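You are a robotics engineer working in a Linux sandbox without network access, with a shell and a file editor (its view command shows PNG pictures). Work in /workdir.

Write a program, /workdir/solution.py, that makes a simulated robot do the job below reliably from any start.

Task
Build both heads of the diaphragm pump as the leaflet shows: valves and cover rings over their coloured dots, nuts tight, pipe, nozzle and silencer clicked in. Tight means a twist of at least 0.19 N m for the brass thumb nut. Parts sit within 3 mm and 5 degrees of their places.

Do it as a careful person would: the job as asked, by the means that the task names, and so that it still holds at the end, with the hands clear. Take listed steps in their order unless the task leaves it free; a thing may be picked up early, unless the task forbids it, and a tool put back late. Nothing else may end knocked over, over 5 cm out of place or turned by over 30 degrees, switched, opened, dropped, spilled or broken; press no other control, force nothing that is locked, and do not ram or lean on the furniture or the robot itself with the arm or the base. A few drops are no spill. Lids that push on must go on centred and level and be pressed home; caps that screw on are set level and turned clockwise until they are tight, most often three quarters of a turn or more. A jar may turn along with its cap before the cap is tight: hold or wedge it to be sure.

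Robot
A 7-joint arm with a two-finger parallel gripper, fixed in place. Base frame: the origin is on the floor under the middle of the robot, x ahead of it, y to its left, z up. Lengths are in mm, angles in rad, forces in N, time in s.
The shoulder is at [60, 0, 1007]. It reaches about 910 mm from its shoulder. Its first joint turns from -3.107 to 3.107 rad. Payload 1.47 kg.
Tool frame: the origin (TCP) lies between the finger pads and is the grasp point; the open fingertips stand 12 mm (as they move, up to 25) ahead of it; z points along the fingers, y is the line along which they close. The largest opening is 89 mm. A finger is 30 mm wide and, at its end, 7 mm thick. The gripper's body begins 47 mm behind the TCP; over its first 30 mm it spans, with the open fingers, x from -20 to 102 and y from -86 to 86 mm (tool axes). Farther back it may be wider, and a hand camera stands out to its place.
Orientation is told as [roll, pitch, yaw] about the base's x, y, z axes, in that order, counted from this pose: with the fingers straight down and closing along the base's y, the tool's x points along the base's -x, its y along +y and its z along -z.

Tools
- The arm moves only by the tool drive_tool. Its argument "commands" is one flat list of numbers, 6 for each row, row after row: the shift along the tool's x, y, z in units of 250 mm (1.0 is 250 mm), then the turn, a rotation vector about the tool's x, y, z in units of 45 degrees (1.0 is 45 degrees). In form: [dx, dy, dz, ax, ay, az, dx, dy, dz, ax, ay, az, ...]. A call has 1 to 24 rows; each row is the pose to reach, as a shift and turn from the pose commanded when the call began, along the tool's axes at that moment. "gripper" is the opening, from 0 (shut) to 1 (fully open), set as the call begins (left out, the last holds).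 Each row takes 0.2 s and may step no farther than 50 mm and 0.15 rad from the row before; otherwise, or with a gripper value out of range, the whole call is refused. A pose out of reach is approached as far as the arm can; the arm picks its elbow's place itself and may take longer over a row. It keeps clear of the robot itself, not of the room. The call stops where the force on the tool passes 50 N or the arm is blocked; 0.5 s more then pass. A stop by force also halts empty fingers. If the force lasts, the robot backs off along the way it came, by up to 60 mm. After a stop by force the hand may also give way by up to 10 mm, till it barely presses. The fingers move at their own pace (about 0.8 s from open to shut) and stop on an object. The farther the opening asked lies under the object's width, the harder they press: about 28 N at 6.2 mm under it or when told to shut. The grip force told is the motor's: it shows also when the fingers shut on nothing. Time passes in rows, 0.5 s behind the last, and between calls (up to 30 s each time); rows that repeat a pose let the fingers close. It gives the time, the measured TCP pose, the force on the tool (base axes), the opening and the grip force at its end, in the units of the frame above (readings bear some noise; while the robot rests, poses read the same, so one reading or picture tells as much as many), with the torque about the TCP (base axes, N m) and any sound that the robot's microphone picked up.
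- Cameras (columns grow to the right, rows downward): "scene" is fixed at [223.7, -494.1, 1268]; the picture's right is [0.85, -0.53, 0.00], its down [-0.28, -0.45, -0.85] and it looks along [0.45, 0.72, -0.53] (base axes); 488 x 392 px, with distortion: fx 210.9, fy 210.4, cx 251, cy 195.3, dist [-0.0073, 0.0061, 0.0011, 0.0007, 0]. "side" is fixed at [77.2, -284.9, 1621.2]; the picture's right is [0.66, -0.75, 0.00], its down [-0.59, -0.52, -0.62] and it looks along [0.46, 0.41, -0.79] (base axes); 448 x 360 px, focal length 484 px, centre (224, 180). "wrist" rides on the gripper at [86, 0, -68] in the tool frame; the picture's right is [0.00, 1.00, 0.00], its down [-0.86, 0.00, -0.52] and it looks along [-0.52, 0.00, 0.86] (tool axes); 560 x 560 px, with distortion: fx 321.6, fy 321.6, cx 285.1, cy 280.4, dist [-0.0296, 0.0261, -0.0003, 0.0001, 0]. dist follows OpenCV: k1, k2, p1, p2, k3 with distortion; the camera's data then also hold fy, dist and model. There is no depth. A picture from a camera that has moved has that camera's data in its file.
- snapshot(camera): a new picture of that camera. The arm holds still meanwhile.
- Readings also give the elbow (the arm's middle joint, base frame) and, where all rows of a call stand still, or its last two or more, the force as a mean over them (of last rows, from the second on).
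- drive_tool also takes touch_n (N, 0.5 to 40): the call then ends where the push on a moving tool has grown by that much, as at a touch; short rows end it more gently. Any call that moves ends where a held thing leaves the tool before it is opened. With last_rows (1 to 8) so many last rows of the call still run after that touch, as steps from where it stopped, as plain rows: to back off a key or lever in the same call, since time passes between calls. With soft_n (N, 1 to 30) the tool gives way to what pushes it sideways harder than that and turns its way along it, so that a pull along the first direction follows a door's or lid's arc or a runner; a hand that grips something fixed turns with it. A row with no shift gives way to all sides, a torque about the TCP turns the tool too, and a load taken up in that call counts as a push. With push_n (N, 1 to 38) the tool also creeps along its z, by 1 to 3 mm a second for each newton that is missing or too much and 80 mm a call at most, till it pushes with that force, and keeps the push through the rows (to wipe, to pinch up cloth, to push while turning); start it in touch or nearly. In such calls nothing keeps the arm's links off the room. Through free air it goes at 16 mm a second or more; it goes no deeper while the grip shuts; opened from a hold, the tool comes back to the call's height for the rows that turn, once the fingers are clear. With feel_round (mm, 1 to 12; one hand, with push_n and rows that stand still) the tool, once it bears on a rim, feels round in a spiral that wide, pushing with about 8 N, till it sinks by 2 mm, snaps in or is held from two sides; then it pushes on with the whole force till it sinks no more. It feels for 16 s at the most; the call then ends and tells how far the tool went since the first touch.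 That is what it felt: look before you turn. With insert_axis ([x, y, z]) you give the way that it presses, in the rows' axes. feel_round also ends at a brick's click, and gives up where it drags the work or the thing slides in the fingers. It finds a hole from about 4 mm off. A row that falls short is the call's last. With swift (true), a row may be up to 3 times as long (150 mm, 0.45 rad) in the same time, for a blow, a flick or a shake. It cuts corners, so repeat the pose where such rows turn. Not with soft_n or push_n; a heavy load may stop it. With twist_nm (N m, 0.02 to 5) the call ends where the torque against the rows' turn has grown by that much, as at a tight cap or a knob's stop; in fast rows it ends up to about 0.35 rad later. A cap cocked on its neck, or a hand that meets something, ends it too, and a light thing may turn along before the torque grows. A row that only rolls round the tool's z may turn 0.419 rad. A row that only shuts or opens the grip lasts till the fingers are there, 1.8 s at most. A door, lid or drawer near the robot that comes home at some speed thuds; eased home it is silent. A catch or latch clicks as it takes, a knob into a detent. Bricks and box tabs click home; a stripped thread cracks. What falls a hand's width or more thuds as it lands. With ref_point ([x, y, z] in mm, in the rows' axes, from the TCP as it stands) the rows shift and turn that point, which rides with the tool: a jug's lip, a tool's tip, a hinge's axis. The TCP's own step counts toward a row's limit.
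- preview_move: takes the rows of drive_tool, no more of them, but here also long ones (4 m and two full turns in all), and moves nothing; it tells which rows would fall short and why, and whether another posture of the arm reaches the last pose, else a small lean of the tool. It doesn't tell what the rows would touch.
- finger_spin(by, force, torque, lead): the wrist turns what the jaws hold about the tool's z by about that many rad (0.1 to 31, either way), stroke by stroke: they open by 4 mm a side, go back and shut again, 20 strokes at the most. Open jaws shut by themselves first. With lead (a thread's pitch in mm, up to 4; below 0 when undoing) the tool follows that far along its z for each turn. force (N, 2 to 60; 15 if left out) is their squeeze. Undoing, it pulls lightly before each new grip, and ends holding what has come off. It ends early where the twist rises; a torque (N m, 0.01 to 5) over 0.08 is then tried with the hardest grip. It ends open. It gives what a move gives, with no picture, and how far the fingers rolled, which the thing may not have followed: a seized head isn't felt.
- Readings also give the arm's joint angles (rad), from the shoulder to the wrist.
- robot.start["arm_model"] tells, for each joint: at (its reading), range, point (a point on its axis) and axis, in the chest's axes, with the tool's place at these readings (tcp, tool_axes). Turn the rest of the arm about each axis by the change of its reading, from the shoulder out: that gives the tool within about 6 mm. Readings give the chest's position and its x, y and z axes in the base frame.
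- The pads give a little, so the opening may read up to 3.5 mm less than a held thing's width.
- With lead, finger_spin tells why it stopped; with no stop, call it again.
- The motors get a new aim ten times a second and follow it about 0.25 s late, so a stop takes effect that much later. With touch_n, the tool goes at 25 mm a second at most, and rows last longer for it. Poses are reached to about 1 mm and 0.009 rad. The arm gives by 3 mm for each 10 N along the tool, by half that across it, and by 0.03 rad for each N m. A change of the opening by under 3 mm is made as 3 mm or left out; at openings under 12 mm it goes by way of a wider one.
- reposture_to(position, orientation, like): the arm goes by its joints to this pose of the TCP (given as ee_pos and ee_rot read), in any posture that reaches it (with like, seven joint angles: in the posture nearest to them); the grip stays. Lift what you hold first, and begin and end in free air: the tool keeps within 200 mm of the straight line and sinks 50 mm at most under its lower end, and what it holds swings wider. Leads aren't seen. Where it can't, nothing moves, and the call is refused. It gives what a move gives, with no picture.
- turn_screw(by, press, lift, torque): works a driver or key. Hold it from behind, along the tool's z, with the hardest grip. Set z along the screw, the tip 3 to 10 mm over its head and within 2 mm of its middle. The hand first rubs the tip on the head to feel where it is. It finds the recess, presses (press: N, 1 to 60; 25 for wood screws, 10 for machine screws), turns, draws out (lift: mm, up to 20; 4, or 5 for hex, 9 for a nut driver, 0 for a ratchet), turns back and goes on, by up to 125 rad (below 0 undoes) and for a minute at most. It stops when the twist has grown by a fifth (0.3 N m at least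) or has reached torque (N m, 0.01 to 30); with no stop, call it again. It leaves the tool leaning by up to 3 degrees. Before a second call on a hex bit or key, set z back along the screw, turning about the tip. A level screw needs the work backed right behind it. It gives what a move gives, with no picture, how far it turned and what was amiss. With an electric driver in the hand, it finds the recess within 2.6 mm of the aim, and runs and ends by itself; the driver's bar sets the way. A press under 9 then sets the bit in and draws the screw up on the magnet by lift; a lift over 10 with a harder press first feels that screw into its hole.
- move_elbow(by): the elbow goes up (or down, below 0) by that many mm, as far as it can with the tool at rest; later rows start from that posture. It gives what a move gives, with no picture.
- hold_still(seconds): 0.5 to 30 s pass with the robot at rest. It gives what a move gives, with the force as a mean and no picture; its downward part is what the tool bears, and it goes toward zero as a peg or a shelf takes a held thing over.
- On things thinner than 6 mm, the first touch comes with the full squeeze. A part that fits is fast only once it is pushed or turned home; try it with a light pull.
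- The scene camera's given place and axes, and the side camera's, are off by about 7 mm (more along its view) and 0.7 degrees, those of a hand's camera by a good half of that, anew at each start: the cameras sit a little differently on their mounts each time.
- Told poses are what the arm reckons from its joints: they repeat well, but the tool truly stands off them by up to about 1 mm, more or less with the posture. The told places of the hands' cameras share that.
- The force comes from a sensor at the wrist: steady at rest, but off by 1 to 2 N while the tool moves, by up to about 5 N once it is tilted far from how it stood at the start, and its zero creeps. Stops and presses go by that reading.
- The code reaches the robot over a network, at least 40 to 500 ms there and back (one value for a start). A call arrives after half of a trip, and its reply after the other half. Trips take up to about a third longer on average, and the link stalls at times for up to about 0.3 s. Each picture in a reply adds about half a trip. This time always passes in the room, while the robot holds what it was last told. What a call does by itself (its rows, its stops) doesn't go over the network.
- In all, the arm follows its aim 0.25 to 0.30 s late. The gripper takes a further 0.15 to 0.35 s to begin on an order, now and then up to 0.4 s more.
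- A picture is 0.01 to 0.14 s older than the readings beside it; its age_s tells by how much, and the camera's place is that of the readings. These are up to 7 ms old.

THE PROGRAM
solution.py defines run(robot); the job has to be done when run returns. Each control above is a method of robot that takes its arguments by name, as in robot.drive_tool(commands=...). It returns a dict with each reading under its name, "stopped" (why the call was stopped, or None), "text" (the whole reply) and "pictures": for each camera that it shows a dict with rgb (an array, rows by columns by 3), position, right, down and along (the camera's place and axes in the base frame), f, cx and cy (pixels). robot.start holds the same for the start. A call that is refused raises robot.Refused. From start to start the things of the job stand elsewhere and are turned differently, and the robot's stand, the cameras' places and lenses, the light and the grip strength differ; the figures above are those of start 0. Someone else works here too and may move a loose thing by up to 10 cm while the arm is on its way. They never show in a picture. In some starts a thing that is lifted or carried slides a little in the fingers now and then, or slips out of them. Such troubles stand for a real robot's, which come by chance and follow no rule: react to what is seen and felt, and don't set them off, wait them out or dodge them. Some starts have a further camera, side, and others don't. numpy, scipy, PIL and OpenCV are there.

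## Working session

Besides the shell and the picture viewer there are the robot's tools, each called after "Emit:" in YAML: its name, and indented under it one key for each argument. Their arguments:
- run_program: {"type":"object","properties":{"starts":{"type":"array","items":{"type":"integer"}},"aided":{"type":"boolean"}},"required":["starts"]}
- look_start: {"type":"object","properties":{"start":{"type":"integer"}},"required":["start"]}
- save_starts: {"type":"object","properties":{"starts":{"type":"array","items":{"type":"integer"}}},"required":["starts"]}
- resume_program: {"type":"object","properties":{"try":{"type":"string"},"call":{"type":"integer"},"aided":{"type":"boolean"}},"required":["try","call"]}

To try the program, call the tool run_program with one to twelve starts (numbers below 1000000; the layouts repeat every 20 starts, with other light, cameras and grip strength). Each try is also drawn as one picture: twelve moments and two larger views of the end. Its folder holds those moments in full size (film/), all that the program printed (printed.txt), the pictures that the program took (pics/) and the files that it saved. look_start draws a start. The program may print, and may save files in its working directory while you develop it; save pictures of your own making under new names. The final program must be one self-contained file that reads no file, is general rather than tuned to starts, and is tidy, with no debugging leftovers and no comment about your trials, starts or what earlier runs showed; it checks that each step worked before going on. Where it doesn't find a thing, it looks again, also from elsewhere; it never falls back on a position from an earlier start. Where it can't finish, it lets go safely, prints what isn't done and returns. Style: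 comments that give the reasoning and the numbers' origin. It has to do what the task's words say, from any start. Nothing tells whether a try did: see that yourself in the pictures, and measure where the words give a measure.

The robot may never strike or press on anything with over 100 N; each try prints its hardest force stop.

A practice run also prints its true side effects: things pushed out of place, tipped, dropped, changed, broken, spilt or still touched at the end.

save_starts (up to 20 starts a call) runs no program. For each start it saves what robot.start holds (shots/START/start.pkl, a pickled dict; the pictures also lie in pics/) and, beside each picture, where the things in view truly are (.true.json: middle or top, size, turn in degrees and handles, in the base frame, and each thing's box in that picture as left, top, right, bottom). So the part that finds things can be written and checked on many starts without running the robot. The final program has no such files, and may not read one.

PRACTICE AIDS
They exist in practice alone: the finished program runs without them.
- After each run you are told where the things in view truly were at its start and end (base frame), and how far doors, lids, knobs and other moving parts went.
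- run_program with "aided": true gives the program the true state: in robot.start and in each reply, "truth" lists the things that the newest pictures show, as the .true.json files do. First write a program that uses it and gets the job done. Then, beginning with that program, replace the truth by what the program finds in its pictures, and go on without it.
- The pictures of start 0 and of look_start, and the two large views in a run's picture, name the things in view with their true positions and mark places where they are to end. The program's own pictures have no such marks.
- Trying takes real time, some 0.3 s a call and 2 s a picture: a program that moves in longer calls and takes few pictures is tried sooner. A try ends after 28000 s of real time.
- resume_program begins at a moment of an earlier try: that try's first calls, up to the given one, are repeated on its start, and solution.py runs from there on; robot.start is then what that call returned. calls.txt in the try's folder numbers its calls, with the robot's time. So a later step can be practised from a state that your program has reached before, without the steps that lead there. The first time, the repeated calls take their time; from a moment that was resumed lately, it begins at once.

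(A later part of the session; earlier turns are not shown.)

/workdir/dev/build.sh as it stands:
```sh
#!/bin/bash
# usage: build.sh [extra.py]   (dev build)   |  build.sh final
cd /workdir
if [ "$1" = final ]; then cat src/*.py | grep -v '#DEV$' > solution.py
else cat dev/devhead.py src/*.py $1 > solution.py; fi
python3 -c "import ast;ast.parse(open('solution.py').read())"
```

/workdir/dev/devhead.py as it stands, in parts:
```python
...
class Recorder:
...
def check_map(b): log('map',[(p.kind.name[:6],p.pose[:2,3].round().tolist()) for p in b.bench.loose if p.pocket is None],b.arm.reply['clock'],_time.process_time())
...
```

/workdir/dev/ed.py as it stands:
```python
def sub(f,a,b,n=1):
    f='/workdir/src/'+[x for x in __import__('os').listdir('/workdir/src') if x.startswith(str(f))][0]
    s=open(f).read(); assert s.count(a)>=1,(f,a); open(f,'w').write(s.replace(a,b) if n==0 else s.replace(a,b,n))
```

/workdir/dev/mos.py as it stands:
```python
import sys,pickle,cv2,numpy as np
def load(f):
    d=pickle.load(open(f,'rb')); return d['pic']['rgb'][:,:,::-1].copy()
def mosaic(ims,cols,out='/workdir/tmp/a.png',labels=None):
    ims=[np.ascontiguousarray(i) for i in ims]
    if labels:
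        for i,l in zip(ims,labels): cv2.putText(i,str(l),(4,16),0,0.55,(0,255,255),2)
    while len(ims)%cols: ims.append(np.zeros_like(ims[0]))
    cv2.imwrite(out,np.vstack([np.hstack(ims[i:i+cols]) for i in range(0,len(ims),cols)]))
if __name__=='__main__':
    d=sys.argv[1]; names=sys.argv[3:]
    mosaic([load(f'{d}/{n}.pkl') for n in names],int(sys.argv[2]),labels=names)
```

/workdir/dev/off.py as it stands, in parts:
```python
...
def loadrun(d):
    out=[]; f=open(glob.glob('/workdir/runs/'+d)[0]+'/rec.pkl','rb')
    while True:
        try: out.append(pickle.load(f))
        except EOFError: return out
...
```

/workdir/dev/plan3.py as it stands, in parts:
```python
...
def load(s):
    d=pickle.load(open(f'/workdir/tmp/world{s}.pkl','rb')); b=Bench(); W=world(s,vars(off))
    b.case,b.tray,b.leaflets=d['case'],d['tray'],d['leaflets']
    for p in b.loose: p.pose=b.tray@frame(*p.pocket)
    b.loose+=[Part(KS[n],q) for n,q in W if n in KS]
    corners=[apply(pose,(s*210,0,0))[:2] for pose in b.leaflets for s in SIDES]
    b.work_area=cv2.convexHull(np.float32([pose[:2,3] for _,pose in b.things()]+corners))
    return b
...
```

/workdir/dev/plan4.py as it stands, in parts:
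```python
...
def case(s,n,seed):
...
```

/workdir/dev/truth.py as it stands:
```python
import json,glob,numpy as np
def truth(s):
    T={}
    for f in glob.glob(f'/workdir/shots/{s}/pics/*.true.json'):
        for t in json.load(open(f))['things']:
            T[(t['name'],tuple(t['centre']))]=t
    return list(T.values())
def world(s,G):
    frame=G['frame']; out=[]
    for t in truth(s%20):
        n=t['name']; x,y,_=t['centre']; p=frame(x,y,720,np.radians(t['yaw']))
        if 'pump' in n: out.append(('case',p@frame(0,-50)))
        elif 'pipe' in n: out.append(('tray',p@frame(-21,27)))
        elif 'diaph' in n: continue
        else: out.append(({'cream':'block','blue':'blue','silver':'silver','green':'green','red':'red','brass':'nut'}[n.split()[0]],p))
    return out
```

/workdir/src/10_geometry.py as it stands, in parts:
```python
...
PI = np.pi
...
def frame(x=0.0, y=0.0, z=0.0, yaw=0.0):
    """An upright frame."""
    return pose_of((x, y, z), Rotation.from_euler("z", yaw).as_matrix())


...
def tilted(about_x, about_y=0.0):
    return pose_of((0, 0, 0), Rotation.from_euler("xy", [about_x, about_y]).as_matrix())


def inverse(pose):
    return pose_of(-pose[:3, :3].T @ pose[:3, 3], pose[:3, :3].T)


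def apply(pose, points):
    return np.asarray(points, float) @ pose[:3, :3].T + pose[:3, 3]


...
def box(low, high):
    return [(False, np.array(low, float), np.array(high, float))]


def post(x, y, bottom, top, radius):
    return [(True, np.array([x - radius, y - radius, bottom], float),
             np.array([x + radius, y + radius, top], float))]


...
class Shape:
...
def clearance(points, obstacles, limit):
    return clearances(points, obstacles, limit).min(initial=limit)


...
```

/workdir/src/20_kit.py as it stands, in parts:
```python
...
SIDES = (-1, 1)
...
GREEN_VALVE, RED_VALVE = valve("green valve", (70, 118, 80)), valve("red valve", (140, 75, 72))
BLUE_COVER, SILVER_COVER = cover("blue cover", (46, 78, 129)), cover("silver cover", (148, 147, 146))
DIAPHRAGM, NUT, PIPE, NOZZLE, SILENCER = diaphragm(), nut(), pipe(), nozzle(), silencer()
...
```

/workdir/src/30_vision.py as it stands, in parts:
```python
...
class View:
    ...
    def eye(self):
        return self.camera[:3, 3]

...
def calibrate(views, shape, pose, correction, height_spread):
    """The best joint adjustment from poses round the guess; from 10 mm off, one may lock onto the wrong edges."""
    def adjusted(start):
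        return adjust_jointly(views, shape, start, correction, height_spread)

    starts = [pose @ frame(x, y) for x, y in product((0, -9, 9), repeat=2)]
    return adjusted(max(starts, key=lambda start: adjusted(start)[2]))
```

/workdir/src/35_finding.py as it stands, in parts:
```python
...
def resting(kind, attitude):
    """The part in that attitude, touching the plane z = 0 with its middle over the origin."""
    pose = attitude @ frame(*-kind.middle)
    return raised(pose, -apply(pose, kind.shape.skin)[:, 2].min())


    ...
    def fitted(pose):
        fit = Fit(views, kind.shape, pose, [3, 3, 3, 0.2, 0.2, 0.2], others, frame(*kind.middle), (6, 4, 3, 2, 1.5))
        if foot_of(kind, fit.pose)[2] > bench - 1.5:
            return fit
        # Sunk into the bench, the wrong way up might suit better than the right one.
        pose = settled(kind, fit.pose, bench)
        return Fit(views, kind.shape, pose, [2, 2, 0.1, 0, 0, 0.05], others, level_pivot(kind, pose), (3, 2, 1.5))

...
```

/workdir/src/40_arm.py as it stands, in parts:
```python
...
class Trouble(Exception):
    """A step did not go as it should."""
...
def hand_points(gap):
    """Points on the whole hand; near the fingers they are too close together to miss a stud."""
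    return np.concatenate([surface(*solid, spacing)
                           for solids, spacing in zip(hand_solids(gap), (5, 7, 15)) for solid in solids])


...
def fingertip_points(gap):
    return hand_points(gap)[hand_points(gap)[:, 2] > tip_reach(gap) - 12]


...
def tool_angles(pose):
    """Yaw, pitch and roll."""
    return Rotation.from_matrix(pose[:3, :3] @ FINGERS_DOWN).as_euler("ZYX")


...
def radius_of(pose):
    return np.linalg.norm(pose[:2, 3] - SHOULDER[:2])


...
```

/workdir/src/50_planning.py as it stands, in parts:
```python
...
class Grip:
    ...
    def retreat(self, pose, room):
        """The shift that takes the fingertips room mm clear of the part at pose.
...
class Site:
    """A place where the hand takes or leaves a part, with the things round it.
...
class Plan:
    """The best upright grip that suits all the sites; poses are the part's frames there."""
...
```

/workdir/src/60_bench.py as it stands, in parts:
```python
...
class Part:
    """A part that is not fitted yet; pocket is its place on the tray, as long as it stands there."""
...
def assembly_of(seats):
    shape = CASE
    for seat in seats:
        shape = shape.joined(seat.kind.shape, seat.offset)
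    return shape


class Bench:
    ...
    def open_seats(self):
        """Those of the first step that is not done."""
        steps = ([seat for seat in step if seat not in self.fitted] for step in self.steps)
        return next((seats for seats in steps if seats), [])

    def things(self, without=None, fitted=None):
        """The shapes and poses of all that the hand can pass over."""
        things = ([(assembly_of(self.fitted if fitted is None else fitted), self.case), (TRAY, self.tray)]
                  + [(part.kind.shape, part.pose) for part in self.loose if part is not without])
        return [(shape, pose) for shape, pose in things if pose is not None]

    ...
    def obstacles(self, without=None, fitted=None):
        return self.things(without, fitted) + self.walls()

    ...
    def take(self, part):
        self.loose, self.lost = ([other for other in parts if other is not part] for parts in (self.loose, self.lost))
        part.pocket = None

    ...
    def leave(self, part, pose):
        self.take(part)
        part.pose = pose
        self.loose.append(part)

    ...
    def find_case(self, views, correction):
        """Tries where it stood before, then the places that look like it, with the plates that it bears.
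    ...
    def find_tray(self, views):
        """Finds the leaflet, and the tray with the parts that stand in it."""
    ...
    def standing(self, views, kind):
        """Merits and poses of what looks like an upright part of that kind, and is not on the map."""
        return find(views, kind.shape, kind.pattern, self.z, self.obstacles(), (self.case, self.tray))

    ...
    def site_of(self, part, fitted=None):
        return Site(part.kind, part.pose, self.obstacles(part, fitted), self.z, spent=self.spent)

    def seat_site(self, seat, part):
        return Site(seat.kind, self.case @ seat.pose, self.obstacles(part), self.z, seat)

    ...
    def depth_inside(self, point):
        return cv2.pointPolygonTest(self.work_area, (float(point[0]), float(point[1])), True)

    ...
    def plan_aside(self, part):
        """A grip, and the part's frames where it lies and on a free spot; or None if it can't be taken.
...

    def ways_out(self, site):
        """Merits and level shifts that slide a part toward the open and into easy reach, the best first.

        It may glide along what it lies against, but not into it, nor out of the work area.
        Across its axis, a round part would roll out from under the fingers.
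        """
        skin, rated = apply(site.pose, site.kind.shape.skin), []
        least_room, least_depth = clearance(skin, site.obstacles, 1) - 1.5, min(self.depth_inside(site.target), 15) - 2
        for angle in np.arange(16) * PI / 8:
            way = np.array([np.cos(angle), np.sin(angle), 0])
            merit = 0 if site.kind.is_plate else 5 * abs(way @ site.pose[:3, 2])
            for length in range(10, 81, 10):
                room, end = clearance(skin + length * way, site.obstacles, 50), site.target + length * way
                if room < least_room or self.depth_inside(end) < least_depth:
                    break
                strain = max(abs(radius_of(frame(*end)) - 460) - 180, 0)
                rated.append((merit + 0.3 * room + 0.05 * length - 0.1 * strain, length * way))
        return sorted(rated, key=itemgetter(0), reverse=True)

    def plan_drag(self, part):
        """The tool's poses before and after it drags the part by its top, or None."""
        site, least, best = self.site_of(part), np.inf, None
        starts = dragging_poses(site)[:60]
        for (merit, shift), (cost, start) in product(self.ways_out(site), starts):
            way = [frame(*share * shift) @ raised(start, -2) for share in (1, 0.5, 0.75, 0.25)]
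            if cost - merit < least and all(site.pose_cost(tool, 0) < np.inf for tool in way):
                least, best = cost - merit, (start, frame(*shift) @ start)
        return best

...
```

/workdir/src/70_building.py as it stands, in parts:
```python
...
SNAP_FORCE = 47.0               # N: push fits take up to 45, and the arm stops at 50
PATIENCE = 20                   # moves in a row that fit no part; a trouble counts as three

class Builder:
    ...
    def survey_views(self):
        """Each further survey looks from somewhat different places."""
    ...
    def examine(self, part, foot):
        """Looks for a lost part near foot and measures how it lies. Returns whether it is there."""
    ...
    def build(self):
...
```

```bash
cd /workdir && cat dev/plan3.py | head -50; cat dev/ed.py; sed -n 300,335p runs/040_start273/calls.txt; ls runs/040_start273/pics | grep png | sed -n 55,100p | tr '\n' ' '
```

```text
import sys,time; sys.path.insert(0,'/workdir/dev')
import off
from off import *
from truth import world
KS={'block':BLOCK,'blue':BLUE_COVER,'silver':SILVER_COVER,'green':GREEN_VALVE,'red':RED_VALVE,'nut':NUT}
def load(s):
    d=pickle.load(open(f'/workdir/tmp/world{s}.pkl','rb')); b=Bench(); W=world(s,vars(off))
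    b.case,b.tray,b.leaflets=d['case'],d['tray'],d['leaflets']
    for p in b.loose: p.pose=b.tray@frame(*p.pocket)
    b.loose+=[Part(KS[n],q) for n,q in W if n in KS]
    corners=[apply(pose,(s*210,0,0))[:2] for pose in b.leaflets for s in SIDES]
    b.work_area=cv2.convexHull(np.float32([pose[:2,3] for _,pose in b.things()]+corners))
    return b
def step(b,out):
    part,plan=None if b.fitted else b.crowded_part(),None
    if part is None: part,plan=b.choose()
    if plan:
        out.append(f'{part.kind.name[:2]}{plan.cost:.0f}'); b.take(part); b.fitted.append(plan.sites[1].seat); return part
    for p in [part]+b.neighbours(part):
        plan=b.plan_aside(p)
        if plan: break
    else:
        t0=time.time(); push=b.plan_drag(part)
        if not push: out.append('STUCK '+part.kind.name); return False
        d=(push[1]-push[0])[:2,3]; out.append(f'PUSH{np.linalg.norm(d):.0f} {np.degrees(tool_angles(push[0])[1:]).round()} {time.time()-t0:.0f}s')
        b.leave(part,frame(*(0.9*d))@part.pose); return True
    g,start,end=plan; l=np.degrees(lean_of(end))
    out.append(f'<{p.kind.name[:2]} {np.degrees(lean_of(start)):.0f}>{l:.0f} p{np.degrees(tool_angles(start@g.tool)[1]):.0f}>')
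    # what the part does when let go
    t={11:0,69:31}.get(round(l),90 if round(l)==101 and not p.kind.below else None)
    if t is not None: end=frame(*apply(end,p.kind.middle)[:2],b.z,np.arctan2(end[0,2],-end[1,2]))@resting(p.kind,tilted(np.radians(t)))
    b.leave(p,end); return True
if __name__=='__main__':
  for s in map(int,sys.argv[1:]):
    t0=time.time(); b=load(s); out=[]; snaps={}
    while b.open_seats() and len(out)<30:
        snaps.setdefault(len(b.fitted),([(p.kind.name,p.pose,p.pocket) for p in b.loose],[sum(b.steps,[]).index(x) for x in b.fitted]))
        if not step(b,out): break
    print(s,' '.join(out),round(time.time()-t0),flush=True)
    pickle.dump(snaps,open(f'/workdir/tmp/states{s}.pkl','wb'))
def sub(f,a,b,n=1):
    f='/workdir/src/'+[x for x in __import__('os').listdir('/workdir/src') if x.startswith(str(f))][0]
    s=open(f).read(); assert s.count(a)>=1,(f,a); open(f,'w').write(s.replace(a,b) if n==0 else s.replace(a,b,n))
300 515.5 s drive_tool
301 516.7 s hold_still
302 516.9 s snapshot
303 518.4 s drive_tool
304 519.6 s hold_still
305 519.9 s snapshot
306 521.4 s drive_tool
307 522.7 s drive_tool
308 524.7 s reposture_to
309 526.0 s reposture_to
310 528.2 s hold_still
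311 530.4 s drive_tool
312 532.1 s drive_tool
313 533.4 s reposture_to
314 534.7 s reposture_to
315 536.2 s drive_tool
316 539.4 s reposture_to
317 540.6 s hold_still
318 540.8 s snapshot
319 542.6 s reposture_to
320 543.8 s hold_still
321 544.1 s snapshot
322 549.4 s reposture_to
323 550.6 s hold_still
324 550.8 s snapshot
325 552.2 s reposture_to
326 553.5 s hold_still
327 553.7 s snapshot
328 556.8 s reposture_to
329 558.0 s hold_still
330 558.2 s snapshot
331 560.6 s reposture_to
332 561.9 s hold_still
333 562.1 s snapshot
334 564.5 s reposture_to
335 565.7 s hold_still
372_wrist.png 375_wrist.png 378_wrist.png 390_wrist.png 397_wrist.png 405_wrist.png 413_wrist.png 421_wrist.png 433_wrist.png 440_wrist.png 448_wrist.png 456_wrist.png 464_wrist.png 476_wrist.png 488_wrist.png 491_wrist.png 495_wrist.png 498_wrist.png 501_wrist.png 504_wrist.png 507_wrist.png 510_wrist.png 521_wrist.png 528_wrist.png 535_wrist.png 544_wrist.png 552_wrist.png 564_wrist.png 576_wrist.png 579_wrist.png 582_wrist.png 585_wrist.png 588_wrist.png 591_wrist.png 595_wrist.png 598_wrist.png 608_wrist.png 616_wrist.png 623_wrist.png 631_wrist.png 639_wrist.png 651_wrist.png 663_wrist.png 666_wrist.png 669_wrist.png 672_wrist.png 
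```

```bash
cd /workdir && cp -r src tmp/src_040 && cat > tmp/e1.py <<'EOF'
import sys; sys.path.insert(0,'/workdir/dev')
from ed import sub
sub(50, '''def passes_part(grip):''', '''def blocks_under(tool, gap):
    """The shape and pose of what has stopped the fingers: a block under each tip, since it may have been either."""
    pose, points, solids = frame(yaw=tool_angles(tool)[0]), fingertip_points(gap), []
    for side in SIDES:
        tip = apply(inverse(pose) @ tool, points[side * points[:, 1] > 0])
        # The top allows for the 2 mm by which a touch overshoots.
        solids += box((*tip.min(axis=0)[:2], 0), (*tip.max(axis=0)[:2], tip[:, 2].min() + 2))
    return Shape([], solids), pose


def passes_part(grip):''')
sub(60, '''        self.pressings = 0

''', '''        self.pressings = 0
        self.blocks = []            # what has stopped the fingers on their way to it, in turn

''')
sub(60, '''    def site_of(self, part, fitted=None):
        return Site(part.kind, part.pose, self.obstacles(part, fitted), self.z, spent=self.spent)
''', '''    def site_of(self, part, fitted=None):
        """A first stop of the fingers may come from a stale map; a later one shows a thing that isn't on it."""
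        return Site(part.kind, part.pose, self.obstacles(part, fitted) + part.blocks[1:], self.z, spent=self.spent)
''')
sub(70, '''grasp[:3, 3]) > 2:
            raise Trouble(f"the fingers met''', '''grasp[:3, 3]) > 2:
            part.blocks.append(blocks_under(arm.pose, grip.opening))
            raise Trouble(f"the fingers met''')
sub(70, '''        part.pose, part.is_fast, arm.holds = pose, False, True
''', '''        part.pose, part.is_fast, part.blocks, arm.holds = pose, False, [], True
''')
sub(60, '''                strain = max(abs(radius_of(frame(*end)) - 460) - 180, 0)
                rated.append((merit + 0.3 * room + 0.05 * length - 0.1 * strain, length * way))
''', '''                strain = max(abs(radius_of(frame(*end)) - 460) - 180, 0) + max(15 - self.depth_inside(end), 0)
                rated.append((merit + 0.3 * room + 0.05 * length - 0.1 * strain, length * way))
''')
EOF
python3 tmp/e1.py; diff -r src tmp/src_040; cat dev/off.py; cat runs/040_start273/pics/476_wrist.json | head -c 600; grep -n "slip\|EXAMINED\|met something" runs/026_start171/log.txt | head
```

```text
diff -r src/50_planning.py tmp/src_040/50_planning.py
75,84d74
< def blocks_under(tool, gap):
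<     """The shape and pose of what has stopped the fingers: a block under each tip, since it may have been either."""
<     pose, points, solids = frame(yaw=tool_angles(tool)[0]), fingertip_points(gap), []
<     for side in SIDES:
<         tip = apply(inverse(pose) @ tool, points[side * points[:, 1] > 0])
<         # The top allows for the 2 mm by which a touch overshoots.
<         solids += box((*tip.min(axis=0)[:2], 0), (*tip.max(axis=0)[:2], tip[:, 2].min() + 2))
<     return Shape([], solids), pose
< 
< 
diff -r src/60_bench.py tmp/src_040/60_bench.py
14d13
<         self.blocks = []            # what has stopped the fingers on their way to it, in turn
180,181c179
<         """A first stop of the fingers may come from a stale map; a later one shows a thing that isn't on it."""
<         return Site(part.kind, part.pose, self.obstacles(part, fitted) + part.blocks[1:], self.z, spent=self.spent)
---
>         return Site(part.kind, part.pose, self.obstacles(part, fitted), self.z, spent=self.spent)
296c294
<                 strain = max(abs(radius_of(frame(*end)) - 460) - 180, 0) + max(15 - self.depth_inside(end), 0)
---
>                 strain = max(abs(radius_of(frame(*end)) - 460) - 180, 0)
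diff -r src/70_building.py tmp/src_040/70_building.py
253c253
<         part.pose, part.is_fast, part.blocks, arm.holds = pose, False, [], True
---
>         part.pose, part.is_fast, arm.holds = pose, False, True
273d272
<             part.blocks.append(blocks_under(arm.pose, grip.opening))
import glob,pickle,sys,os,cv2,numpy as np
np.set_printoptions(precision=2,suppress=True,linewidth=200)
sys.path.insert(0,'/workdir/dev')
from mos import mosaic
def log(*a): pass
def extra(r): return ''
def overlay(*a,**k): pass
for _f in sorted(glob.glob('/workdir/src/*.py')): exec(compile(open(_f).read(),_f,'exec'))
def rundir(n): return glob.glob(f'/workdir/runs/{int(n):03d}_*')[0]
def loadrec(n):
    out=[]; f=open(rundir(n)+'/rec.pkl','rb')
    while True:
        try: out.append(pickle.load(f))
        except EOFError: return out
def picof(rec,i):
    p=dict(rec[i][2]['pictures']['wrist']); p['rgb']=cv2.imdecode(p['rgb'],1); return p
def viewof(rec,i,corr=np.eye(4)):
    j=i
    while 'finger_gap' not in rec[j][2]: j-=1
    return View(picof(rec,i),rec[j][2]['finger_gap'],corr)
def draw(view,items,k=3,box=None,size=None):
    im=cv2.resize(view.rgb.astype('uint8')[:,:,::-1],None,fx=k,fy=k,interpolation=cv2.INTER_CUBIC)
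    for it in items:
        for u in view.edges_of(*it)[1]: cv2.circle(im,tuple(int(a) for a in (u+.5)*k),1,(255,0,255),-1)
    if box: x,y,w=[int(k*b) for b in box]; im=im[max(y,0):y+w,max(x,0):x+w]
    return cv2.resize(im,(size,size),interpolation=cv2.INTER_AREA) if size else im
D=np.array([1,1,1,57.3,57.3,57.3])
def loadrun(d):
    out=[]; f=open(glob.glob('/workdir/runs/'+d)[0]+'/rec.pkl','rb')
    while True:
        try: out.append(pickle.load(f))
        except EOFError: return out
def survey_views(s):
    rec=loadrun((f'0[01][09]_start{s}' if s<40 else f'015_start{s}')); return [viewof(rec,i) for i,r in enumerate(rec) if r[0]=='snapshot']
{"position": [443.7, 353.6, 881.2], "right": [-0.2278, -0.9737, 0.0012], "down": [-0.9181, 0.2144, -0.3332], "along": [0.3242, -0.0769, -0.9429], "f": 321.6, "cx": 285.1, "cy": 280.4, "fy": 321.6, "dist": [-0.0296, 0.0261, -0.0003, 0.0001, 0], "model": "radial", "age_s": 0.028}497:[415] TROUBLE the fingers met something on their way to the silver cover
567:[485] EXAMINED silver cover [ 720.   -264.    719.73] [ 720.27 -263.53  733.73] 0.0 0.886 1976 5 True
```

```bash
cd /workdir && cat > dev/hid1.py <<'EOF'
import sys; sys.path.insert(0,'/workdir/dev')
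from plan3 import *
def scene(kind,x,y,yaw,tilt,side,gapmm,h=6):
    b=load(13); seats=sum(b.steps,[])
    nfit={GREEN_VALVE:4,NUT:10}[kind]
    for st in seats[:nfit]:
        p=next(p for p in b.loose if p.kind is st.kind); b.take(p); b.fitted.append(st)
    part=next(p for p in b.loose if p.kind is kind)
    r=resting(kind,tilted(tilt)); r=frame(*-apply(r,kind.middle)[:2])@r
    b.leave(part,frame(x,y,b.z,yaw)@r)
    skin=apply(inverse(frame(x,y,b.z,side))@part.pose,kind.shape.skin); d=skin[:,0].max()+gapmm
    hid=(Shape([],post(d+22,0,0,h,22)+box((d+22,-22,0),(d+150,22,h))),frame(x,y,b.z,side))
    return b,part,hid
def sim(b,part,hid,verbose=False):
    out=[]; cost=3
    while cost<20:
        plan=None
        if part.is_upright:
            src=b.site_of(part); pl=min((Plan([src,b.seat_site(s,part)]) for s in b.open_seats() if s.kind is part.kind),key=lambda p:p.cost)
            if pl.grip: plan=(pl.grip,pl.poses[0],None)
        plan=plan or b.plan_aside(part)
        if plan:
            g,start,end=plan; tool=start@g.tool; way=g.retreat(start,8)[:3,3]
            hit=None
            for s in np.linspace(1,0,40):
                t=frame(*way*s)@tool
                if clearance(apply(t,hand_points(g.opening)),[hid],1)<0: hit=t; break
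            if hit is None or np.linalg.norm((hit-tool)[:3,3])<2:
                out.append(f'TAKEN w{g.width} p{np.degrees(tool_angles(tool)[1]):.0f}'); return out,cost
            part.blocks.append(blocks_under(hit,g.opening)); b.spent.append(tool); cost+=3
            out.append(f'hit w{g.width} y{np.degrees(tool_angles(tool)[0]):.0f} p{np.degrees(tool_angles(tool)[1]):.0f}')
        else:
            push=b.plan_drag(part)
            if not push: out.append('STUCK'); return out,99
            d=(push[1]-push[0])[:2,3]; b.spent.append(push[0])
            room=min(clearance(apply(frame(*(k*d))@part.pose,part.kind.shape.skin),[hid],30) for k in np.linspace(0,1,20))
            out.append(f'PUSH {d.round()} room{room:.0f}'); b.leave(part,frame(*(0.9*d))@part.pose); cost+=1
    return out,cost
if __name__=='__main__':
    if len(sys.argv)==1:
        b,part,hid=scene(GREEN_VALVE,482,344,np.radians(77),PI/2,np.radians(77),3)
        print(b.depth_inside((482,344)),part.pose[:3,2]); print(sim(b,part,hid))
    else:
        rng=np.random.default_rng(int(sys.argv[1]))
        for i in range(8):
            kind=[GREEN_VALVE,NUT][i%2]; tilt=PI/2 if rng.random()<0.7 else 0
            a=(482+rng.uniform(-40,40),344+rng.uniform(-5,20),rng.uniform(0,2*PI),tilt,np.radians(77)+rng.uniform(-0.6,0.6),rng.uniform(0,4))
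            b,part,hid=scene(kind,*a); t0=time.time(); print(kind.name,np.round(a,1),sim(b,part,hid),round(time.time()-t0),flush=True)
EOF
nproc; time python3 dev/hid1.py; for i in 1 2 3; do timeout 500 python3 dev/hid1.py $i > tmp/hid$i.txt 2>&1 & done; wait; cat tmp/hid[123].txt
```

```text
2
-107.97232310816861 [ 0.97 -0.22  0.  ]
(['hit w14 y167 p51', 'hit w14 y167 p51', 'TAKEN w20 p-23'], 9)
green valve [518.  342.6   6.    1.6   1.1   1.7] (['hit w14 y-108 p-1', 'hit w20 y162 p-1', 'TAKEN w14 p-29'], 9) 17
thumb nut [474.7 352.7   0.2   0.    1.6   2.2] (['TAKEN w24.6 p0'], 3) 2
green valve [505.1 346.6   2.8   1.6   0.9   1.6] (['hit w14 y-107 p-1', 'hit w20 y163 p-1', 'TAKEN w14 p-29'], 9) 16
thumb nut [463.  357.8   1.8   1.6   1.3   3.9] (['hit w24.6 y-169 p-21', 'hit w24.6 y-169 p-21', 'TAKEN w15 p-31'], 9) 41
green valve [500.  352.5   1.7   0.    0.9   3.9] (['TAKEN w14 p0'], 3) 5
thumb nut [451.3 354.6   4.9   1.6   1.5   3.7] (['TAKEN w24.6 p-10'], 3) 6
green valve [484.3 350.5   0.4   1.6   1.5   3.4] (['hit w14 y112 p51', 'hit w14 y112 p51', 'hit w20 y-158 p-23', 'STUCK'], 99) 67
thumb nut [462.8 360.    3.2   1.6   1.4   3. ] (['hit w24.6 y-87 p-21', 'hit w24.6 y-87 p-21', 'TAKEN w15 p-31'], 9) 39
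green valve [465.9 359.4   0.6   1.6   1.5   2.9] (['hit w14 y123 p51', 'hit w14 y123 p51', 'hit w20 y-147 p-23', 'STUCK'], 99) 63
thumb nut [446.4 345.9   4.1   1.6   1.4   0.6] (['hit w24.6 y-33 p-21', 'hit w24.6 y147 p51', 'TAKEN w15 p-10'], 9) 28
green valve [495.5 349.6   4.    1.6   1.9   2.7] (['hit w14 y138 p51', 'hit w14 y138 p51', 'hit w20 y-132 p-23', 'STUCK'], 99) 64
thumb nut [457.  347.6   3.2   1.6   1.8   3.1] (['hit w24.6 y-86 p-21', 'TAKEN w24.6 p54'], 6) 13
green valve [515.9 350.8   4.4   1.6   0.9   0.4] (['hit w14 y160 p51', 'hit w14 y160 p51', 'TAKEN w20 p-27'], 9) 38
thumb nut [512.8 356.    5.3   1.6   1.5   1.6] (['TAKEN w24.6 p-10'], 3) 4
green valve [489.5 360.6   2.8   1.6   1.8   2.5] (['hit w14 y-112 p-1', 'hit w20 y158 p-1', 'TAKEN w14 p-29'], 9) 12
thumb nut [481.8 356.3   2.1   0.    1.4   0.9] (['TAKEN w24.6 p0'], 3) 2
green valve [460.9 359.    3.7   1.6   0.9   1.7] (['hit w14 y120 p51', 'hit w14 y120 p51', 'TAKEN w20 p-23'], 9) 41
thumb nut [454.8 357.4   0.7   1.6   1.2   2.1] (['TAKEN w24.6 p-16'], 3) 7
green valve [488.9 357.4   6.    1.6   1.1   2.6] (['hit w14 y-106 p-1', 'hit w20 y164 p-1', 'TAKEN w14 p-29'], 9) 16
thumb nut [465.4 339.    6.1   1.6   1.1   1.3] (['TAKEN w24.6 p-21'], 3) 5
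green valve [488.8 350.8   4.9   0.    0.8   2.8] (['TAKEN w14 p0'], 3) 5
thumb nut [449.3 355.5   5.9   1.6   1.    2.5] (['TAKEN w24.6 p-10'], 3) 6
green valve [501.3 357.1   1.4   1.6   1.7   2.6] (['hit w14 y169 p51', 'hit w14 y169 p51', 'TAKEN w20 p-23'], 9) 46
thumb nut [507.6 349.7   4.8   1.6   1.8   0.4] (['hit w24.6 y3 p-16', 'hit w24.6 y3 p-16', 'TAKEN w15 p30'], 9) 58
real	0m31.145s
user	0m31.157s
sys	0m0.060s
```

```bash
cd /workdir && cat > tmp/tq.py <<'EOF'
import sys; sys.path.insert(0,'/workdir/dev')
from off import *
rec=loadrun('026_start171')
for i in range(409,418):
    n,kw,o=rec[i]
    if 'ft_torque' in o: print(i,n,o['ee_pos'],np.round(o['ee_rot'],2),o['contact_force'],o['ft_torque'],o['finger_gap'],(o.get('stopped') or '')[:40])
rec=loadrun('039_start260')
for i in range(60,110):
    n,kw,o=rec[i]
    if 'ft_torque' in o: print(i,n,o['ee_pos'],np.round(o['ee_rot'],2),o['contact_force'],o['ft_torque'],o['finger_gap'],(o.get('stopped') or '')[:40])
EOF
python3 tmp/tq.py
```

```text
409 drive_tool [659.2, -221.0, 793.2] [0.   0.   1.57] [-0.5, -0.2, -0.4] [0.04, -0.06, 0.02] 67.7 
410 hold_still [659.4, -221.1, 793.5] [0.   0.   1.57] [-0.6, -0.2, -0.3] [0.04, -0.09, 0.02] 67.7 
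412 drive_tool [660.2, -220.7, 776.8] [0.   0.   1.57] [-0.2, 0.0, -0.3] [0.01, -0.02, 0.0] 67.7 
413 drive_tool [660.1, -220.7, 766.8] [0.   0.   1.57] [-1.3, 0.3, 1.9] [-0.04, -0.11, 0.01] 68.0 stopped in row 5: the force on the tool 
414 drive_tool [660.2, -220.7, 766.8] [0.   0.   1.57] [-1.3, 0.2, 1.9] [-0.03, -0.13, 0.01] 68.0 
415 drive_tool [658.8, -221.0, 793.3] [0.   0.   1.57] [-0.4, -0.2, -0.2] [0.03, -0.06, 0.0] 67.7 
417 drive_tool [658.9, -220.6, 885.7] [0.   0.   1.57] [-0.4, 0.0, -0.3] [0.0, -0.04, 0.0] 67.7 
60 hold_still [604.0, 385.0, 797.9] [-0.    0.   -2.95] [0.1, 0.1, 0.2] [-0.02, 0.01, -0.01] 37.6 
62 drive_tool [603.4, 385.0, 781.4] [-0.    0.   -2.95] [0.1, 0.2, 0.2] [-0.03, 0.01, -0.01] 37.6 
63 drive_tool [602.8, 385.2, 765.1] [ 0.    0.   -2.95] [0.0, 0.3, 0.9] [-0.03, -0.03, -0.01] 37.6 
64 hold_still [602.8, 385.2, 765.0] [ 0.    0.   -2.95] [0.3, 0.5, 1.1] [-0.04, -0.02, -0.01] 37.6 
66 drive_tool [603.0, 384.7, 766.0] [ 0.    0.   -2.95] [0.4, -0.8, 2.0] [-0.02, 0.01, -0.02] 26.0 
67 hold_still [603.0, 384.8, 766.0] [ 0.    0.   -2.95] [0.4, -1.2, 2.3] [0.0, 0.0, -0.03] 26.0 
69 drive_tool [602.9, 385.5, 782.8] [ 0.    0.   -2.95] [-0.1, 0.1, -0.4] [-0.02, -0.02, -0.01] 26.0 
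70 drive_tool [602.8, 385.1, 797.9] [ 0.    0.   -2.95] [-0.3, 0.3, -0.3] [-0.05, -0.04, -0.01] 26.0 
71 drive_tool [602.6, 384.7, 813.1] [ 0.    0.   -2.95] [0.0, 0.1, -0.2] [-0.01, -0.02, -0.02] 26.0 
72 reposture_to [598.7, 371.2, 813.1] [ 0.    0.   -2.97] [0.1, 0.1, -0.1] [-0.01, 0.01, -0.01] 26.0 
73 drive_tool [598.3, 370.9, 827.9] [ 0.    0.   -2.97] [0.0, 0.3, -0.3] [-0.04, -0.02, -0.02] 26.0 
74 reposture_to [586.1, 328.8, 828.3] [ 0.    0.   -3.04] [0.0, 0.1, -0.2] [-0.01, 0.0, -0.02] 26.0 
75 drive_tool [586.3, 328.6, 843.0] [ 0.    0.   -3.04] [0.1, 0.2, -0.4] [-0.03, 0.01, -0.01] 26.0 
76 reposture_to [555.8, 229.5, 843.1] [-0.    0.    3.08] [0.1, 0.1, -0.6] [0.0, 0.02, -0.03] 26.0 
77 drive_tool [555.5, 229.8, 888.8] [-0.   -0.    3.08] [-0.1, 0.2, -0.3] [-0.03, -0.03, -0.02] 26.0 
78 reposture_to [551.4, 216.0, 888.3] [-0.   -0.    3.06] [0.1, 0.2, -0.4] [-0.04, 0.01, -0.01] 26.0 
79 drive_tool [551.7, 216.0, 904.0] [-0.   -0.    3.06] [-0.2, 0.3, -0.5] [-0.05, -0.03, -0.01] 26.0 
80 reposture_to [527.6, 138.1, 903.4] [-0.    0.    2.94] [-0.1, 0.1, -0.3] [-0.03, -0.01, -0.01] 26.0 
81 reposture_to [504.7, 61.4, 903.1] [-0.    0.    2.82] [0.1, 0.1, -0.3] [-0.01, 0.01, -0.01] 26.0 
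82 drive_tool [504.4, 60.9, 846.5] [-0.    0.    2.81] [0.0, 0.1, -0.4] [-0.01, -0.01, -0.01] 26.0 
83 hold_still [504.4, 61.0, 846.6] [-0.    0.    2.81] [-0.1, 0.3, -0.4] [-0.04, -0.01, -0.01] 26.0 
85 drive_tool [503.4, 62.2, 829.0] [-0.    0.    2.81] [0.0, 0.0, -0.3] [0.0, -0.01, -0.01] 26.0 
86 drive_tool [503.1, 61.9, 822.8] [-0.    0.    2.81] [0.2, 0.1, -0.1] [-0.02, -0.01, -0.01] 26.0 
87 drive_tool [503.7, 62.1, 814.7] [-0.    0.    2.81] [-0.2, -0.1, 0.8] [-0.03, 0.01, -0.02] 26.0 stopped in row 13: the force on the tool
88 drive_tool [503.6, 62.1, 814.7] [-0.    0.    2.81] [-0.1, -0.1, 0.2] [0.01, -0.02, -0.02] 31.6 
89 drive_tool [503.8, 61.9, 855.2] [-0.    0.    2.81] [0.2, 0.1, 0.0] [-0.01, 0.02, -0.02] 31.6 
90 hold_still [503.7, 61.9, 854.9] [-0.    0.    2.81] [0.1, 0.1, 0.0] [-0.02, 0.01, -0.02] 31.6 
92 drive_tool [503.5, 61.8, 892.4] [-0.    0.    2.81] [0.1, 0.0, 0.0] [0.0, 0.01, -0.02] 31.6 
93 drive_tool [503.5, 61.8, 892.4] [-0.    0.    2.81] [0.0, 0.2, 0.1] [-0.02, -0.01, -0.02] 37.6 
94 reposture_to [525.9, 159.1, 892.0] [0.   0.   3.07] [0.0, 0.1, -0.1] [-0.01, 0.0, -0.02] 37.6 
95 reposture_to [548.5, 255.5, 891.8] [-0.   -0.   -2.95] [-0.4, 0.1, 0.1] [-0.03, -0.08, -0.02] 37.6 
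96 reposture_to [570.4, 350.6, 891.6] [-0.   -0.   -2.69] [-0.1, 0.3, 0.0] [-0.05, -0.02, -0.02] 37.6 
97 reposture_to [592.8, 446.8, 892.2] [ 0.   -0.   -2.43] [0.0, 0.6, 0.2] [-0.08, -0.01, -0.02] 37.6 
98 drive_tool [592.6, 447.7, 798.4] [ 0.    0.   -2.43] [0.0, 0.2, 0.2] [-0.02, 0.0, -0.01] 37.6 
99 hold_still [592.6, 447.5, 798.2] [ 0.    0.   -2.43] [0.0, 0.1, 0.2] [-0.03, -0.01, -0.01] 37.6 
101 drive_tool [591.1, 447.7, 780.5] [ 0.    0.   -2.43] [0.0, 0.2, 0.3] [-0.04, -0.01, -0.02] 37.6 
102 drive_tool [590.8, 448.0, 765.4] [ 0.    0.   -2.43] [0.2, 0.3, 0.5] [-0.03, 0.0, 0.0] 37.6 
103 hold_still [590.8, 448.0, 765.4] [ 0.    0.   -2.43] [0.2, 0.4, 0.6] [-0.04, -0.01, 0.0] 37.6 
105 drive_tool [590.8, 448.0, 766.0] [ 0.    0.   -2.43] [0.1, 0.0, 2.1] [-0.08, 0.0, -0.01] 25.6 
106 hold_still [590.8, 448.0, 766.0] [ 0.    0.   -2.43] [0.4, 0.3, 2.1] [-0.06, 0.0, -0.01] 25.6 
108 drive_tool [591.2, 447.7, 782.4] [ 0.    0.   -2.43] [-0.1, 0.2, -0.4] [-0.04, -0.01, -0.02] 25.6 
109 drive_tool [591.1, 447.7, 796.7] [ 0.    0.   -2.43] [0.0, 0.1, -0.5] [-0.01, -0.01, -0.01] 25.6 
```

```bash
cd /workdir && cat > tmp/e2.py <<'EOF'
import sys; sys.path.insert(0,'/workdir/dev')
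from ed import sub
sub(60, '''    def ways_out(self, site):
        """Merits and level shifts that slide a part toward the open and into easy reach, the best first.

        It may glide along what it lies against, but not into it, nor out of the work area.
        Across its axis, a round part would roll out from under the fingers.
        """
        skin, rated = apply(site.pose, site.kind.shape.skin), []
        least_room, least_depth = clearance(skin, site.obstacles, 1) - 1.5, min(self.depth_inside(site.target), 15) - 2
''', '''    def ways_out(self, site, obstacles):
        """Merits and level shifts that slide a part toward the open and into easy reach, the best first.

        It may glide along what it lies against, but not into it, nor away from the work area, round
        which other jobs' things lie. Across its axis, a round part would roll out from under the fingers.
        """
        skin, rated = apply(site.pose, site.kind.shape.skin), []
        least_room, least_depth = clearance(skin, obstacles, 1) - 1.5, min(self.depth_inside(site.target), 15) - 2
''')
sub(60, '''clearance(skin + length * way, site.obstacles, 50)''', '''clearance(skin + length * way, obstacles, 50)''')
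sub(60, '''        """The tool's poses before and after it drags the part by its top, or None."""
''', '''        """The tool's poses before and after it drags the part by its top, or None.

        Blocks that were felt bar only the hand, since half of them aren't there.
        """
''')
sub(60, '''product(self.ways_out(site), starts)''', '''product(self.ways_out(site, self.obstacles(part)), starts)''')
sub(70, '''PATIENCE = 20 ''', '''PATIENCE = 24 ''')
EOF
python3 tmp/e2.py; sed -i 's/while cost<20/while cost<24/' dev/hid1.py; for i in 1 2; do timeout 560 python3 dev/hid1.py $i > tmp/hid$i.txt 2>&1 & done; wait; cat tmp/hid[12].txt
```

```text
green valve [518.  342.6   6.    1.6   1.1   1.7] (['hit w14 y-108 p-1', 'hit w20 y162 p-1', 'TAKEN w14 p-29'], 9) 12
thumb nut [474.7 352.7   0.2   0.    1.6   2.2] (['TAKEN w24.6 p0'], 3) 2
green valve [505.1 346.6   2.8   1.6   0.9   1.6] (['hit w14 y-107 p-1', 'hit w20 y163 p-1', 'TAKEN w14 p-29'], 9) 12
thumb nut [463.  357.8   1.8   1.6   1.3   3.9] (['hit w24.6 y-169 p-21', 'hit w24.6 y-169 p-21', 'TAKEN w15 p-31'], 9) 29
green valve [500.  352.5   1.7   0.    0.9   3.9] (['TAKEN w14 p0'], 3) 3
thumb nut [451.3 354.6   4.9   1.6   1.5   3.7] (['TAKEN w24.6 p-10'], 3) 4
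green valve [484.3 350.5   0.4   1.6   1.5   3.4] (['hit w14 y112 p51', 'hit w14 y112 p51', 'hit w20 y-158 p-23', 'PUSH [-31. -74.] room3', 'TAKEN w14 p51'], 13) 57
thumb nut [462.8 360.    3.2   1.6   1.4   3. ] (['hit w24.6 y-87 p-21', 'hit w24.6 y-87 p-21', 'TAKEN w15 p-31'], 9) 26
green valve [465.9 359.4   0.6   1.6   1.5   2.9] (['hit w14 y123 p51', 'hit w14 y123 p51', 'hit w20 y-147 p-23', 'PUSH [  0. -70.] room3', 'TAKEN w14 p51'], 13) 59
thumb nut [446.4 345.9   4.1   1.6   1.4   0.6] (['hit w24.6 y-33 p-21', 'hit w24.6 y147 p51', 'TAKEN w15 p-10'], 9) 20
green valve [495.5 349.6   4.    1.6   1.9   2.7] (['hit w14 y138 p51', 'hit w14 y138 p51', 'hit w20 y-132 p-23', 'PUSH [ 74. -31.] room3', 'TAKEN w14 p51'], 13) 56
thumb nut [457.  347.6   3.2   1.6   1.8   3.1] (['hit w24.6 y-86 p-21', 'TAKEN w24.6 p54'], 6) 8
green valve [515.9 350.8   4.4   1.6   0.9   0.4] (['hit w14 y160 p51', 'hit w14 y160 p51', 'TAKEN w20 p-27'], 9) 30
thumb nut [512.8 356.    5.3   1.6   1.5   1.6] (['TAKEN w24.6 p-10'], 3) 4
green valve [489.5 360.6   2.8   1.6   1.8   2.5] (['hit w14 y-112 p-1', 'hit w20 y158 p-1', 'TAKEN w14 p-29'], 9) 10
thumb nut [481.8 356.3   2.1   0.    1.4   0.9] (['TAKEN w24.6 p0'], 3) 2
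```

```bash
cd /workdir && dev/build.sh
```

```text
(no output)
```

Emit:
run_program:
  starts: [273,285]

```text
start 273: the program ran to its end; ended at 2126 s after 888 calls; force stops 0; side effects: none; picture: runs/041_start273/film.png
truly, at the start (base frame, mm): pump crankcase middle [534.0, -79.0, 784.0], turned -180.0 degrees; black diaphragm middle [599.0, 235.0, 736.0], turned -84.0 degrees; cream valve block middle [378.0, -223.0, 732.0], turned 60.0 degrees; green check valve middle [355.0, 202.0, 730.0], turned -127.0 degrees; red check valve middle [383.0, -30.0, 730.0], turned -93.0 degrees; blue head cover middle [557.0, -363.0, 734.0], turned -74.0 degrees; black diaphragm middle [606.0, 171.0, 736.0], turned -84.0 degrees; cream valve block middle [433.0, -353.0, 732.0], turned 80.0 degrees; green check valve middle [684.0, 283.0, 730.0], turned 85.0 degrees; red check valve middle [489.0, 144.0, 730.0], turned -86.0 degrees; silver head cover middle [586.0, -248.0, 734.0], turned -110.0 degrees; brass thumb nut middle [483.0, 199.0, 727.0], turned 1.0 degrees; brass thumb nut middle [406.0, 130.0, 727.0], turned 104.0 degrees; brass thumb nut middle [431.0, 208.0, 727.0], turned -1.0 degrees; brass thumb nut middle [396.0, 29.0, 727.0], turned -8.0 degrees; copper bridge pipe middle [553.0, 146.0, 751.0], turned -84.0 degrees
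truly, at the end (base frame, mm): pump crankcase middle [534.0, -79.0, 784.0], turned -180.0 degrees; black diaphragm middle [589.0, -29.0, 785.0], turned 174.0 degrees; cream valve block middle [479.0, -29.0, 798.0], turned 0.0 degrees; green check valve middle [603.0, -29.0, 811.0], turned -164.0 degrees; red check valve middle [465.0, -30.0, 811.0], turned 175.0 degrees; blue head cover middle [589.0, -29.0, 824.0], turned 180.0 degrees; black diaphragm middle [479.0, -29.0, 785.0], turned -171.0 degrees; cream valve block middle [589.0, -29.0, 798.0], turned 0.0 degrees; green check valve middle [493.0, -29.0, 811.0], turned 61.0 degrees; red check valve middle [575.0, -29.0, 811.0], turned 177.0 degrees; silver head cover middle [479.0, -29.0, 824.0], turned -180.0 degrees; brass thumb nut middle [479.0, 6.0, 845.0], turned -27.0 degrees; brass thumb nut middle [589.0, 6.0, 845.0], turned 68.0 degrees; brass thumb nut middle [479.0, -65.0, 845.0], turned -52.0 degrees; brass thumb nut middle [589.0, -65.0, 845.0], turned -36.0 degrees; copper bridge pipe middle [534.0, -29.0, 852.0], turned 180.0 degrees
Trouble: the part slipped out of the fingers. Looking again.

start 285: the program ran to its end; ended at 2125 s after 956 calls; force stops 0; side effects: none; picture: runs/041_start285/film.png
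truly, at the start (base frame, mm): pump crankcase middle [600.0, 65.0, 784.0], turned -90.0 degrees; black diaphragm middle [651.0, 381.0, 736.0], turned -92.0 degrees; cream valve block middle [424.0, -47.0, 732.0], turned 142.0 degrees; green check valve middle [502.0, 244.0, 730.0], turned -130.0 degrees; red check valve middle [460.0, 51.0, 730.0], turned -105.0 degrees; blue head cover middle [601.0, -221.0, 734.0], turned -115.0 degrees; black diaphragm middle [649.0, 317.0, 736.0], turned -92.0 degrees; cream valve block middle [450.0, -169.0, 732.0], turned -61.0 degrees; green check valve middle [451.0, 337.0, 730.0], turned 27.0 degrees; red check valve middle [432.0, 104.0, 730.0], turned 113.0 degrees; silver head cover middle [608.0, -114.0, 734.0], turned -107.0 degrees; brass thumb nut middle [525.0, 193.0, 727.0], turned 147.0 degrees; brass thumb nut middle [486.0, 432.0, 727.0], turned 151.0 degrees; brass thumb nut middle [632.0, 464.0, 727.0], turned 151.0 degrees; brass thumb nut middle [404.0, 331.0, 727.0], turned 127.0 degrees; copper bridge pipe middle [594.0, 300.0, 751.0], turned -92.0 degrees
truly, at the end (base frame, mm): pump crankcase middle [600.0, 65.0, 784.0], turned -90.0 degrees; black diaphragm middle [550.0, 9.0, 785.0], turned -112.0 degrees; cream valve block middle [550.0, 10.0, 798.0], turned 89.0 degrees; green check valve middle [550.0, 134.0, 811.0], turned -77.0 degrees; red check valve middle [551.0, -4.0, 811.0], turned -97.0 degrees; blue head cover middle [550.0, 120.0, 824.0], turned -89.0 degrees; black diaphragm middle [550.0, 120.0, 785.0], turned -82.0 degrees; cream valve block middle [550.0, 120.0, 798.0], turned -89.0 degrees; green check valve middle [551.0, 24.0, 811.0], turned 87.0 degrees; red check valve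 middle [550.0, 106.0, 811.0], turned 62.0 degrees; silver head cover middle [551.0, 10.0, 824.0], turned -90.0 degrees; brass thumb nut middle [586.0, 10.0, 845.0], turned 35.0 degrees; brass thumb nut middle [514.0, 120.0, 845.0], turned 107.0 degrees; brass thumb nut middle [585.0, 120.0, 845.0], turned 124.0 degrees; brass thumb nut middle [515.0, 10.0, 845.0], turned 71.0 degrees; copper bridge pipe middle [551.0, 65.0, 852.0], turned -90.0 degrees
Trouble: the thumb nut is no longer where it was seen. Looking again.
```

```bash
cd /workdir && cat > tmp/mk273.py <<'EOF'
import pickle,base64
d=pickle.load(open('/workdir/tmp/world13.pkl','rb'))
st={k:d[k] for k in ('case','tray','leaflets')}
print(st['case'][:3,3],st['tray'][:3,3])
open('/workdir/dev/x_hose.py','w').write('''

def run(robot):
    import base64
    st=_pk.loads(base64.b64decode(%r))
    robot=Recorder(robot); b=Builder(robot); B=b.bench; seats=sum(B.steps,[])
    B.case,B.tray,B.leaflets=st['case'],st['tray'],st['leaflets']; B.z=B.case[2,3]
    B.fitted=seats[:4]+[seats[5],seats[7]]; B.is_measured=True
    B.loose=[p for p in B.loose if p.kind is not DIAPHRAGM]
    for p in B.loose: p.pose=B.tray@frame(*p.pocket)
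    views=b.survey_views(); b.arm.correction=B.find_case(views,np.eye(4))
    G=globals(); c0=G['calibrate']; G['calibrate']=lambda v,shape,*a: c0(v,assembly_of(B.fitted),*a)
    b.calibrate(b.arm.correction); G['calibrate']=c0
    for v in views: v.camera=v.told@b.arm.correction
    B.find_tray(views)
    for kind,n in ((BLUE_COVER,1),(SILVER_COVER,1),(NUT,4),(GREEN_VALVE,1)):
        B.loose+=[Part(kind,q) for _,q in B.standing(views,kind)[:n]]
    check_map(b)
    B.first_views,B.first_things=views,B.things()
    corners=[apply(pose,(s*210,0,0))[:2] for pose in B.leaflets for s in SIDES]
    B.work_area=cv2.convexHull(np.float32([pose[:2,3] for _,pose in B.things()]+corners+[(378,-223),(355,202),(383,-30),(433,-353),(489,144),(684,283)]))
    v=Part(GREEN_VALVE,frame(482,344,B.z)); B.lost=[v]
    print(b.examine(v,np.array([482,344,B.z])),v.pose[:3,3])
    n=len(B.fitted)+1; old=B.open_seats
    B.open_seats=lambda: old() if len(B.fitted)<n else []
    first=[1]; s0=b.survey
    b.survey=lambda: first.pop() if first else s0()
    b.build()
'''%base64.b64encode(pickle.dumps(st)))
EOF
python3 tmp/mk273.py; dev/build.sh dev/x_hose.py
```

```text
[534.21321827 -29.24973374 720.        ] [578.38576578 169.9096613  720.        ]
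```

Emit:
resume_program:
  try: "040_start273"
  call: 315

```text
start 273: the program ran to its end; ended at 1449 s after 466 calls; force stops 0; side effects: none; picture: runs/042_start273/film.png
truly, at the start (base frame, mm): pump crankcase middle [534.0, -79.0, 784.0], turned -180.0 degrees; black diaphragm middle [599.0, 235.0, 736.0], turned -84.0 degrees; cream valve block middle [378.0, -223.0, 732.0], turned 60.0 degrees; green check valve middle [355.0, 202.0, 730.0], turned -127.0 degrees; red check valve middle [383.0, -30.0, 730.0], turned -93.0 degrees; blue head cover middle [557.0, -363.0, 734.0], turned -74.0 degrees; black diaphragm middle [606.0, 171.0, 736.0], turned -84.0 degrees; cream valve block middle [433.0, -353.0, 732.0], turned 80.0 degrees; green check valve middle [684.0, 283.0, 730.0], turned 85.0 degrees; red check valve middle [489.0, 144.0, 730.0], turned -86.0 degrees; silver head cover middle [586.0, -248.0, 734.0], turned -110.0 degrees; brass thumb nut middle [483.0, 199.0, 727.0], turned 1.0 degrees; brass thumb nut middle [406.0, 130.0, 727.0], turned 104.0 degrees; brass thumb nut middle [431.0, 208.0, 727.0], turned -1.0 degrees; brass thumb nut middle [396.0, 29.0, 727.0], turned -8.0 degrees; copper bridge pipe middle [553.0, 146.0, 751.0], turned -84.0 degrees
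truly, at the end (base frame, mm): pump crankcase middle [534.0, -79.0, 784.0], turned -180.0 degrees; black diaphragm middle [589.0, -30.0, 785.0], turned 174.0 degrees; cream valve block middle [478.0, -30.0, 798.0], turned 0.0 degrees; green check valve middle [603.0, -29.0, 811.0], turned -55.0 degrees; red check valve middle [464.0, -30.0, 811.0], turned 177.0 degrees; blue head cover middle [557.0, -363.0, 734.0], turned -74.0 degrees; black diaphragm middle [479.0, -29.0, 785.0], turned -172.0 degrees; cream valve block middle [589.0, -30.0, 798.0], turned 1.0 degrees; green check valve middle [684.0, 283.0, 730.0], turned 85.0 degrees; red check valve middle [575.0, -30.0, 811.0], turned 178.0 degrees; silver head cover middle [586.0, -248.0, 734.0], turned -110.0 degrees; brass thumb nut middle [483.0, 199.0, 727.0], turned 1.0 degrees; brass thumb nut middle [405.0, 130.0, 727.0], turned 104.0 degrees; brass thumb nut middle [431.0, 208.0, 727.0], turned -1.0 degrees; brass thumb nut middle [396.0, 29.0, 727.0], turned -8.0 degrees; copper bridge pipe middle [552.0, 145.0, 751.0], turned -84.0 degrees
True [473.94 346.95 727.29]
Trouble: the fingers met something on their way to the green valve. Looking again.
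Trouble: the fingers met something on their way to the green valve. Looking again.
Not done: the green valve at (41, 0) on the crankcase.
Not done: the blue cover at (-55, 0) on the crankcase.
Not done: the silver cover at (55, 0) on the crankcase.
Not done: the thumb nut at (-55, -36) on the crankcase.
Not done: the thumb nut at (-55, 36) on the crankcase.
Not done: the thumb nut at (55, -36) on the crankcase.
Not done: the thumb nut at (55, 36) on the crankcase.
Not done: the pipe at (0, 0) on the crankcase.
Not done: the nozzle at (-69, 0) on the crankcase.
Not done: the silencer at (69, 0) on the crankcase.
```

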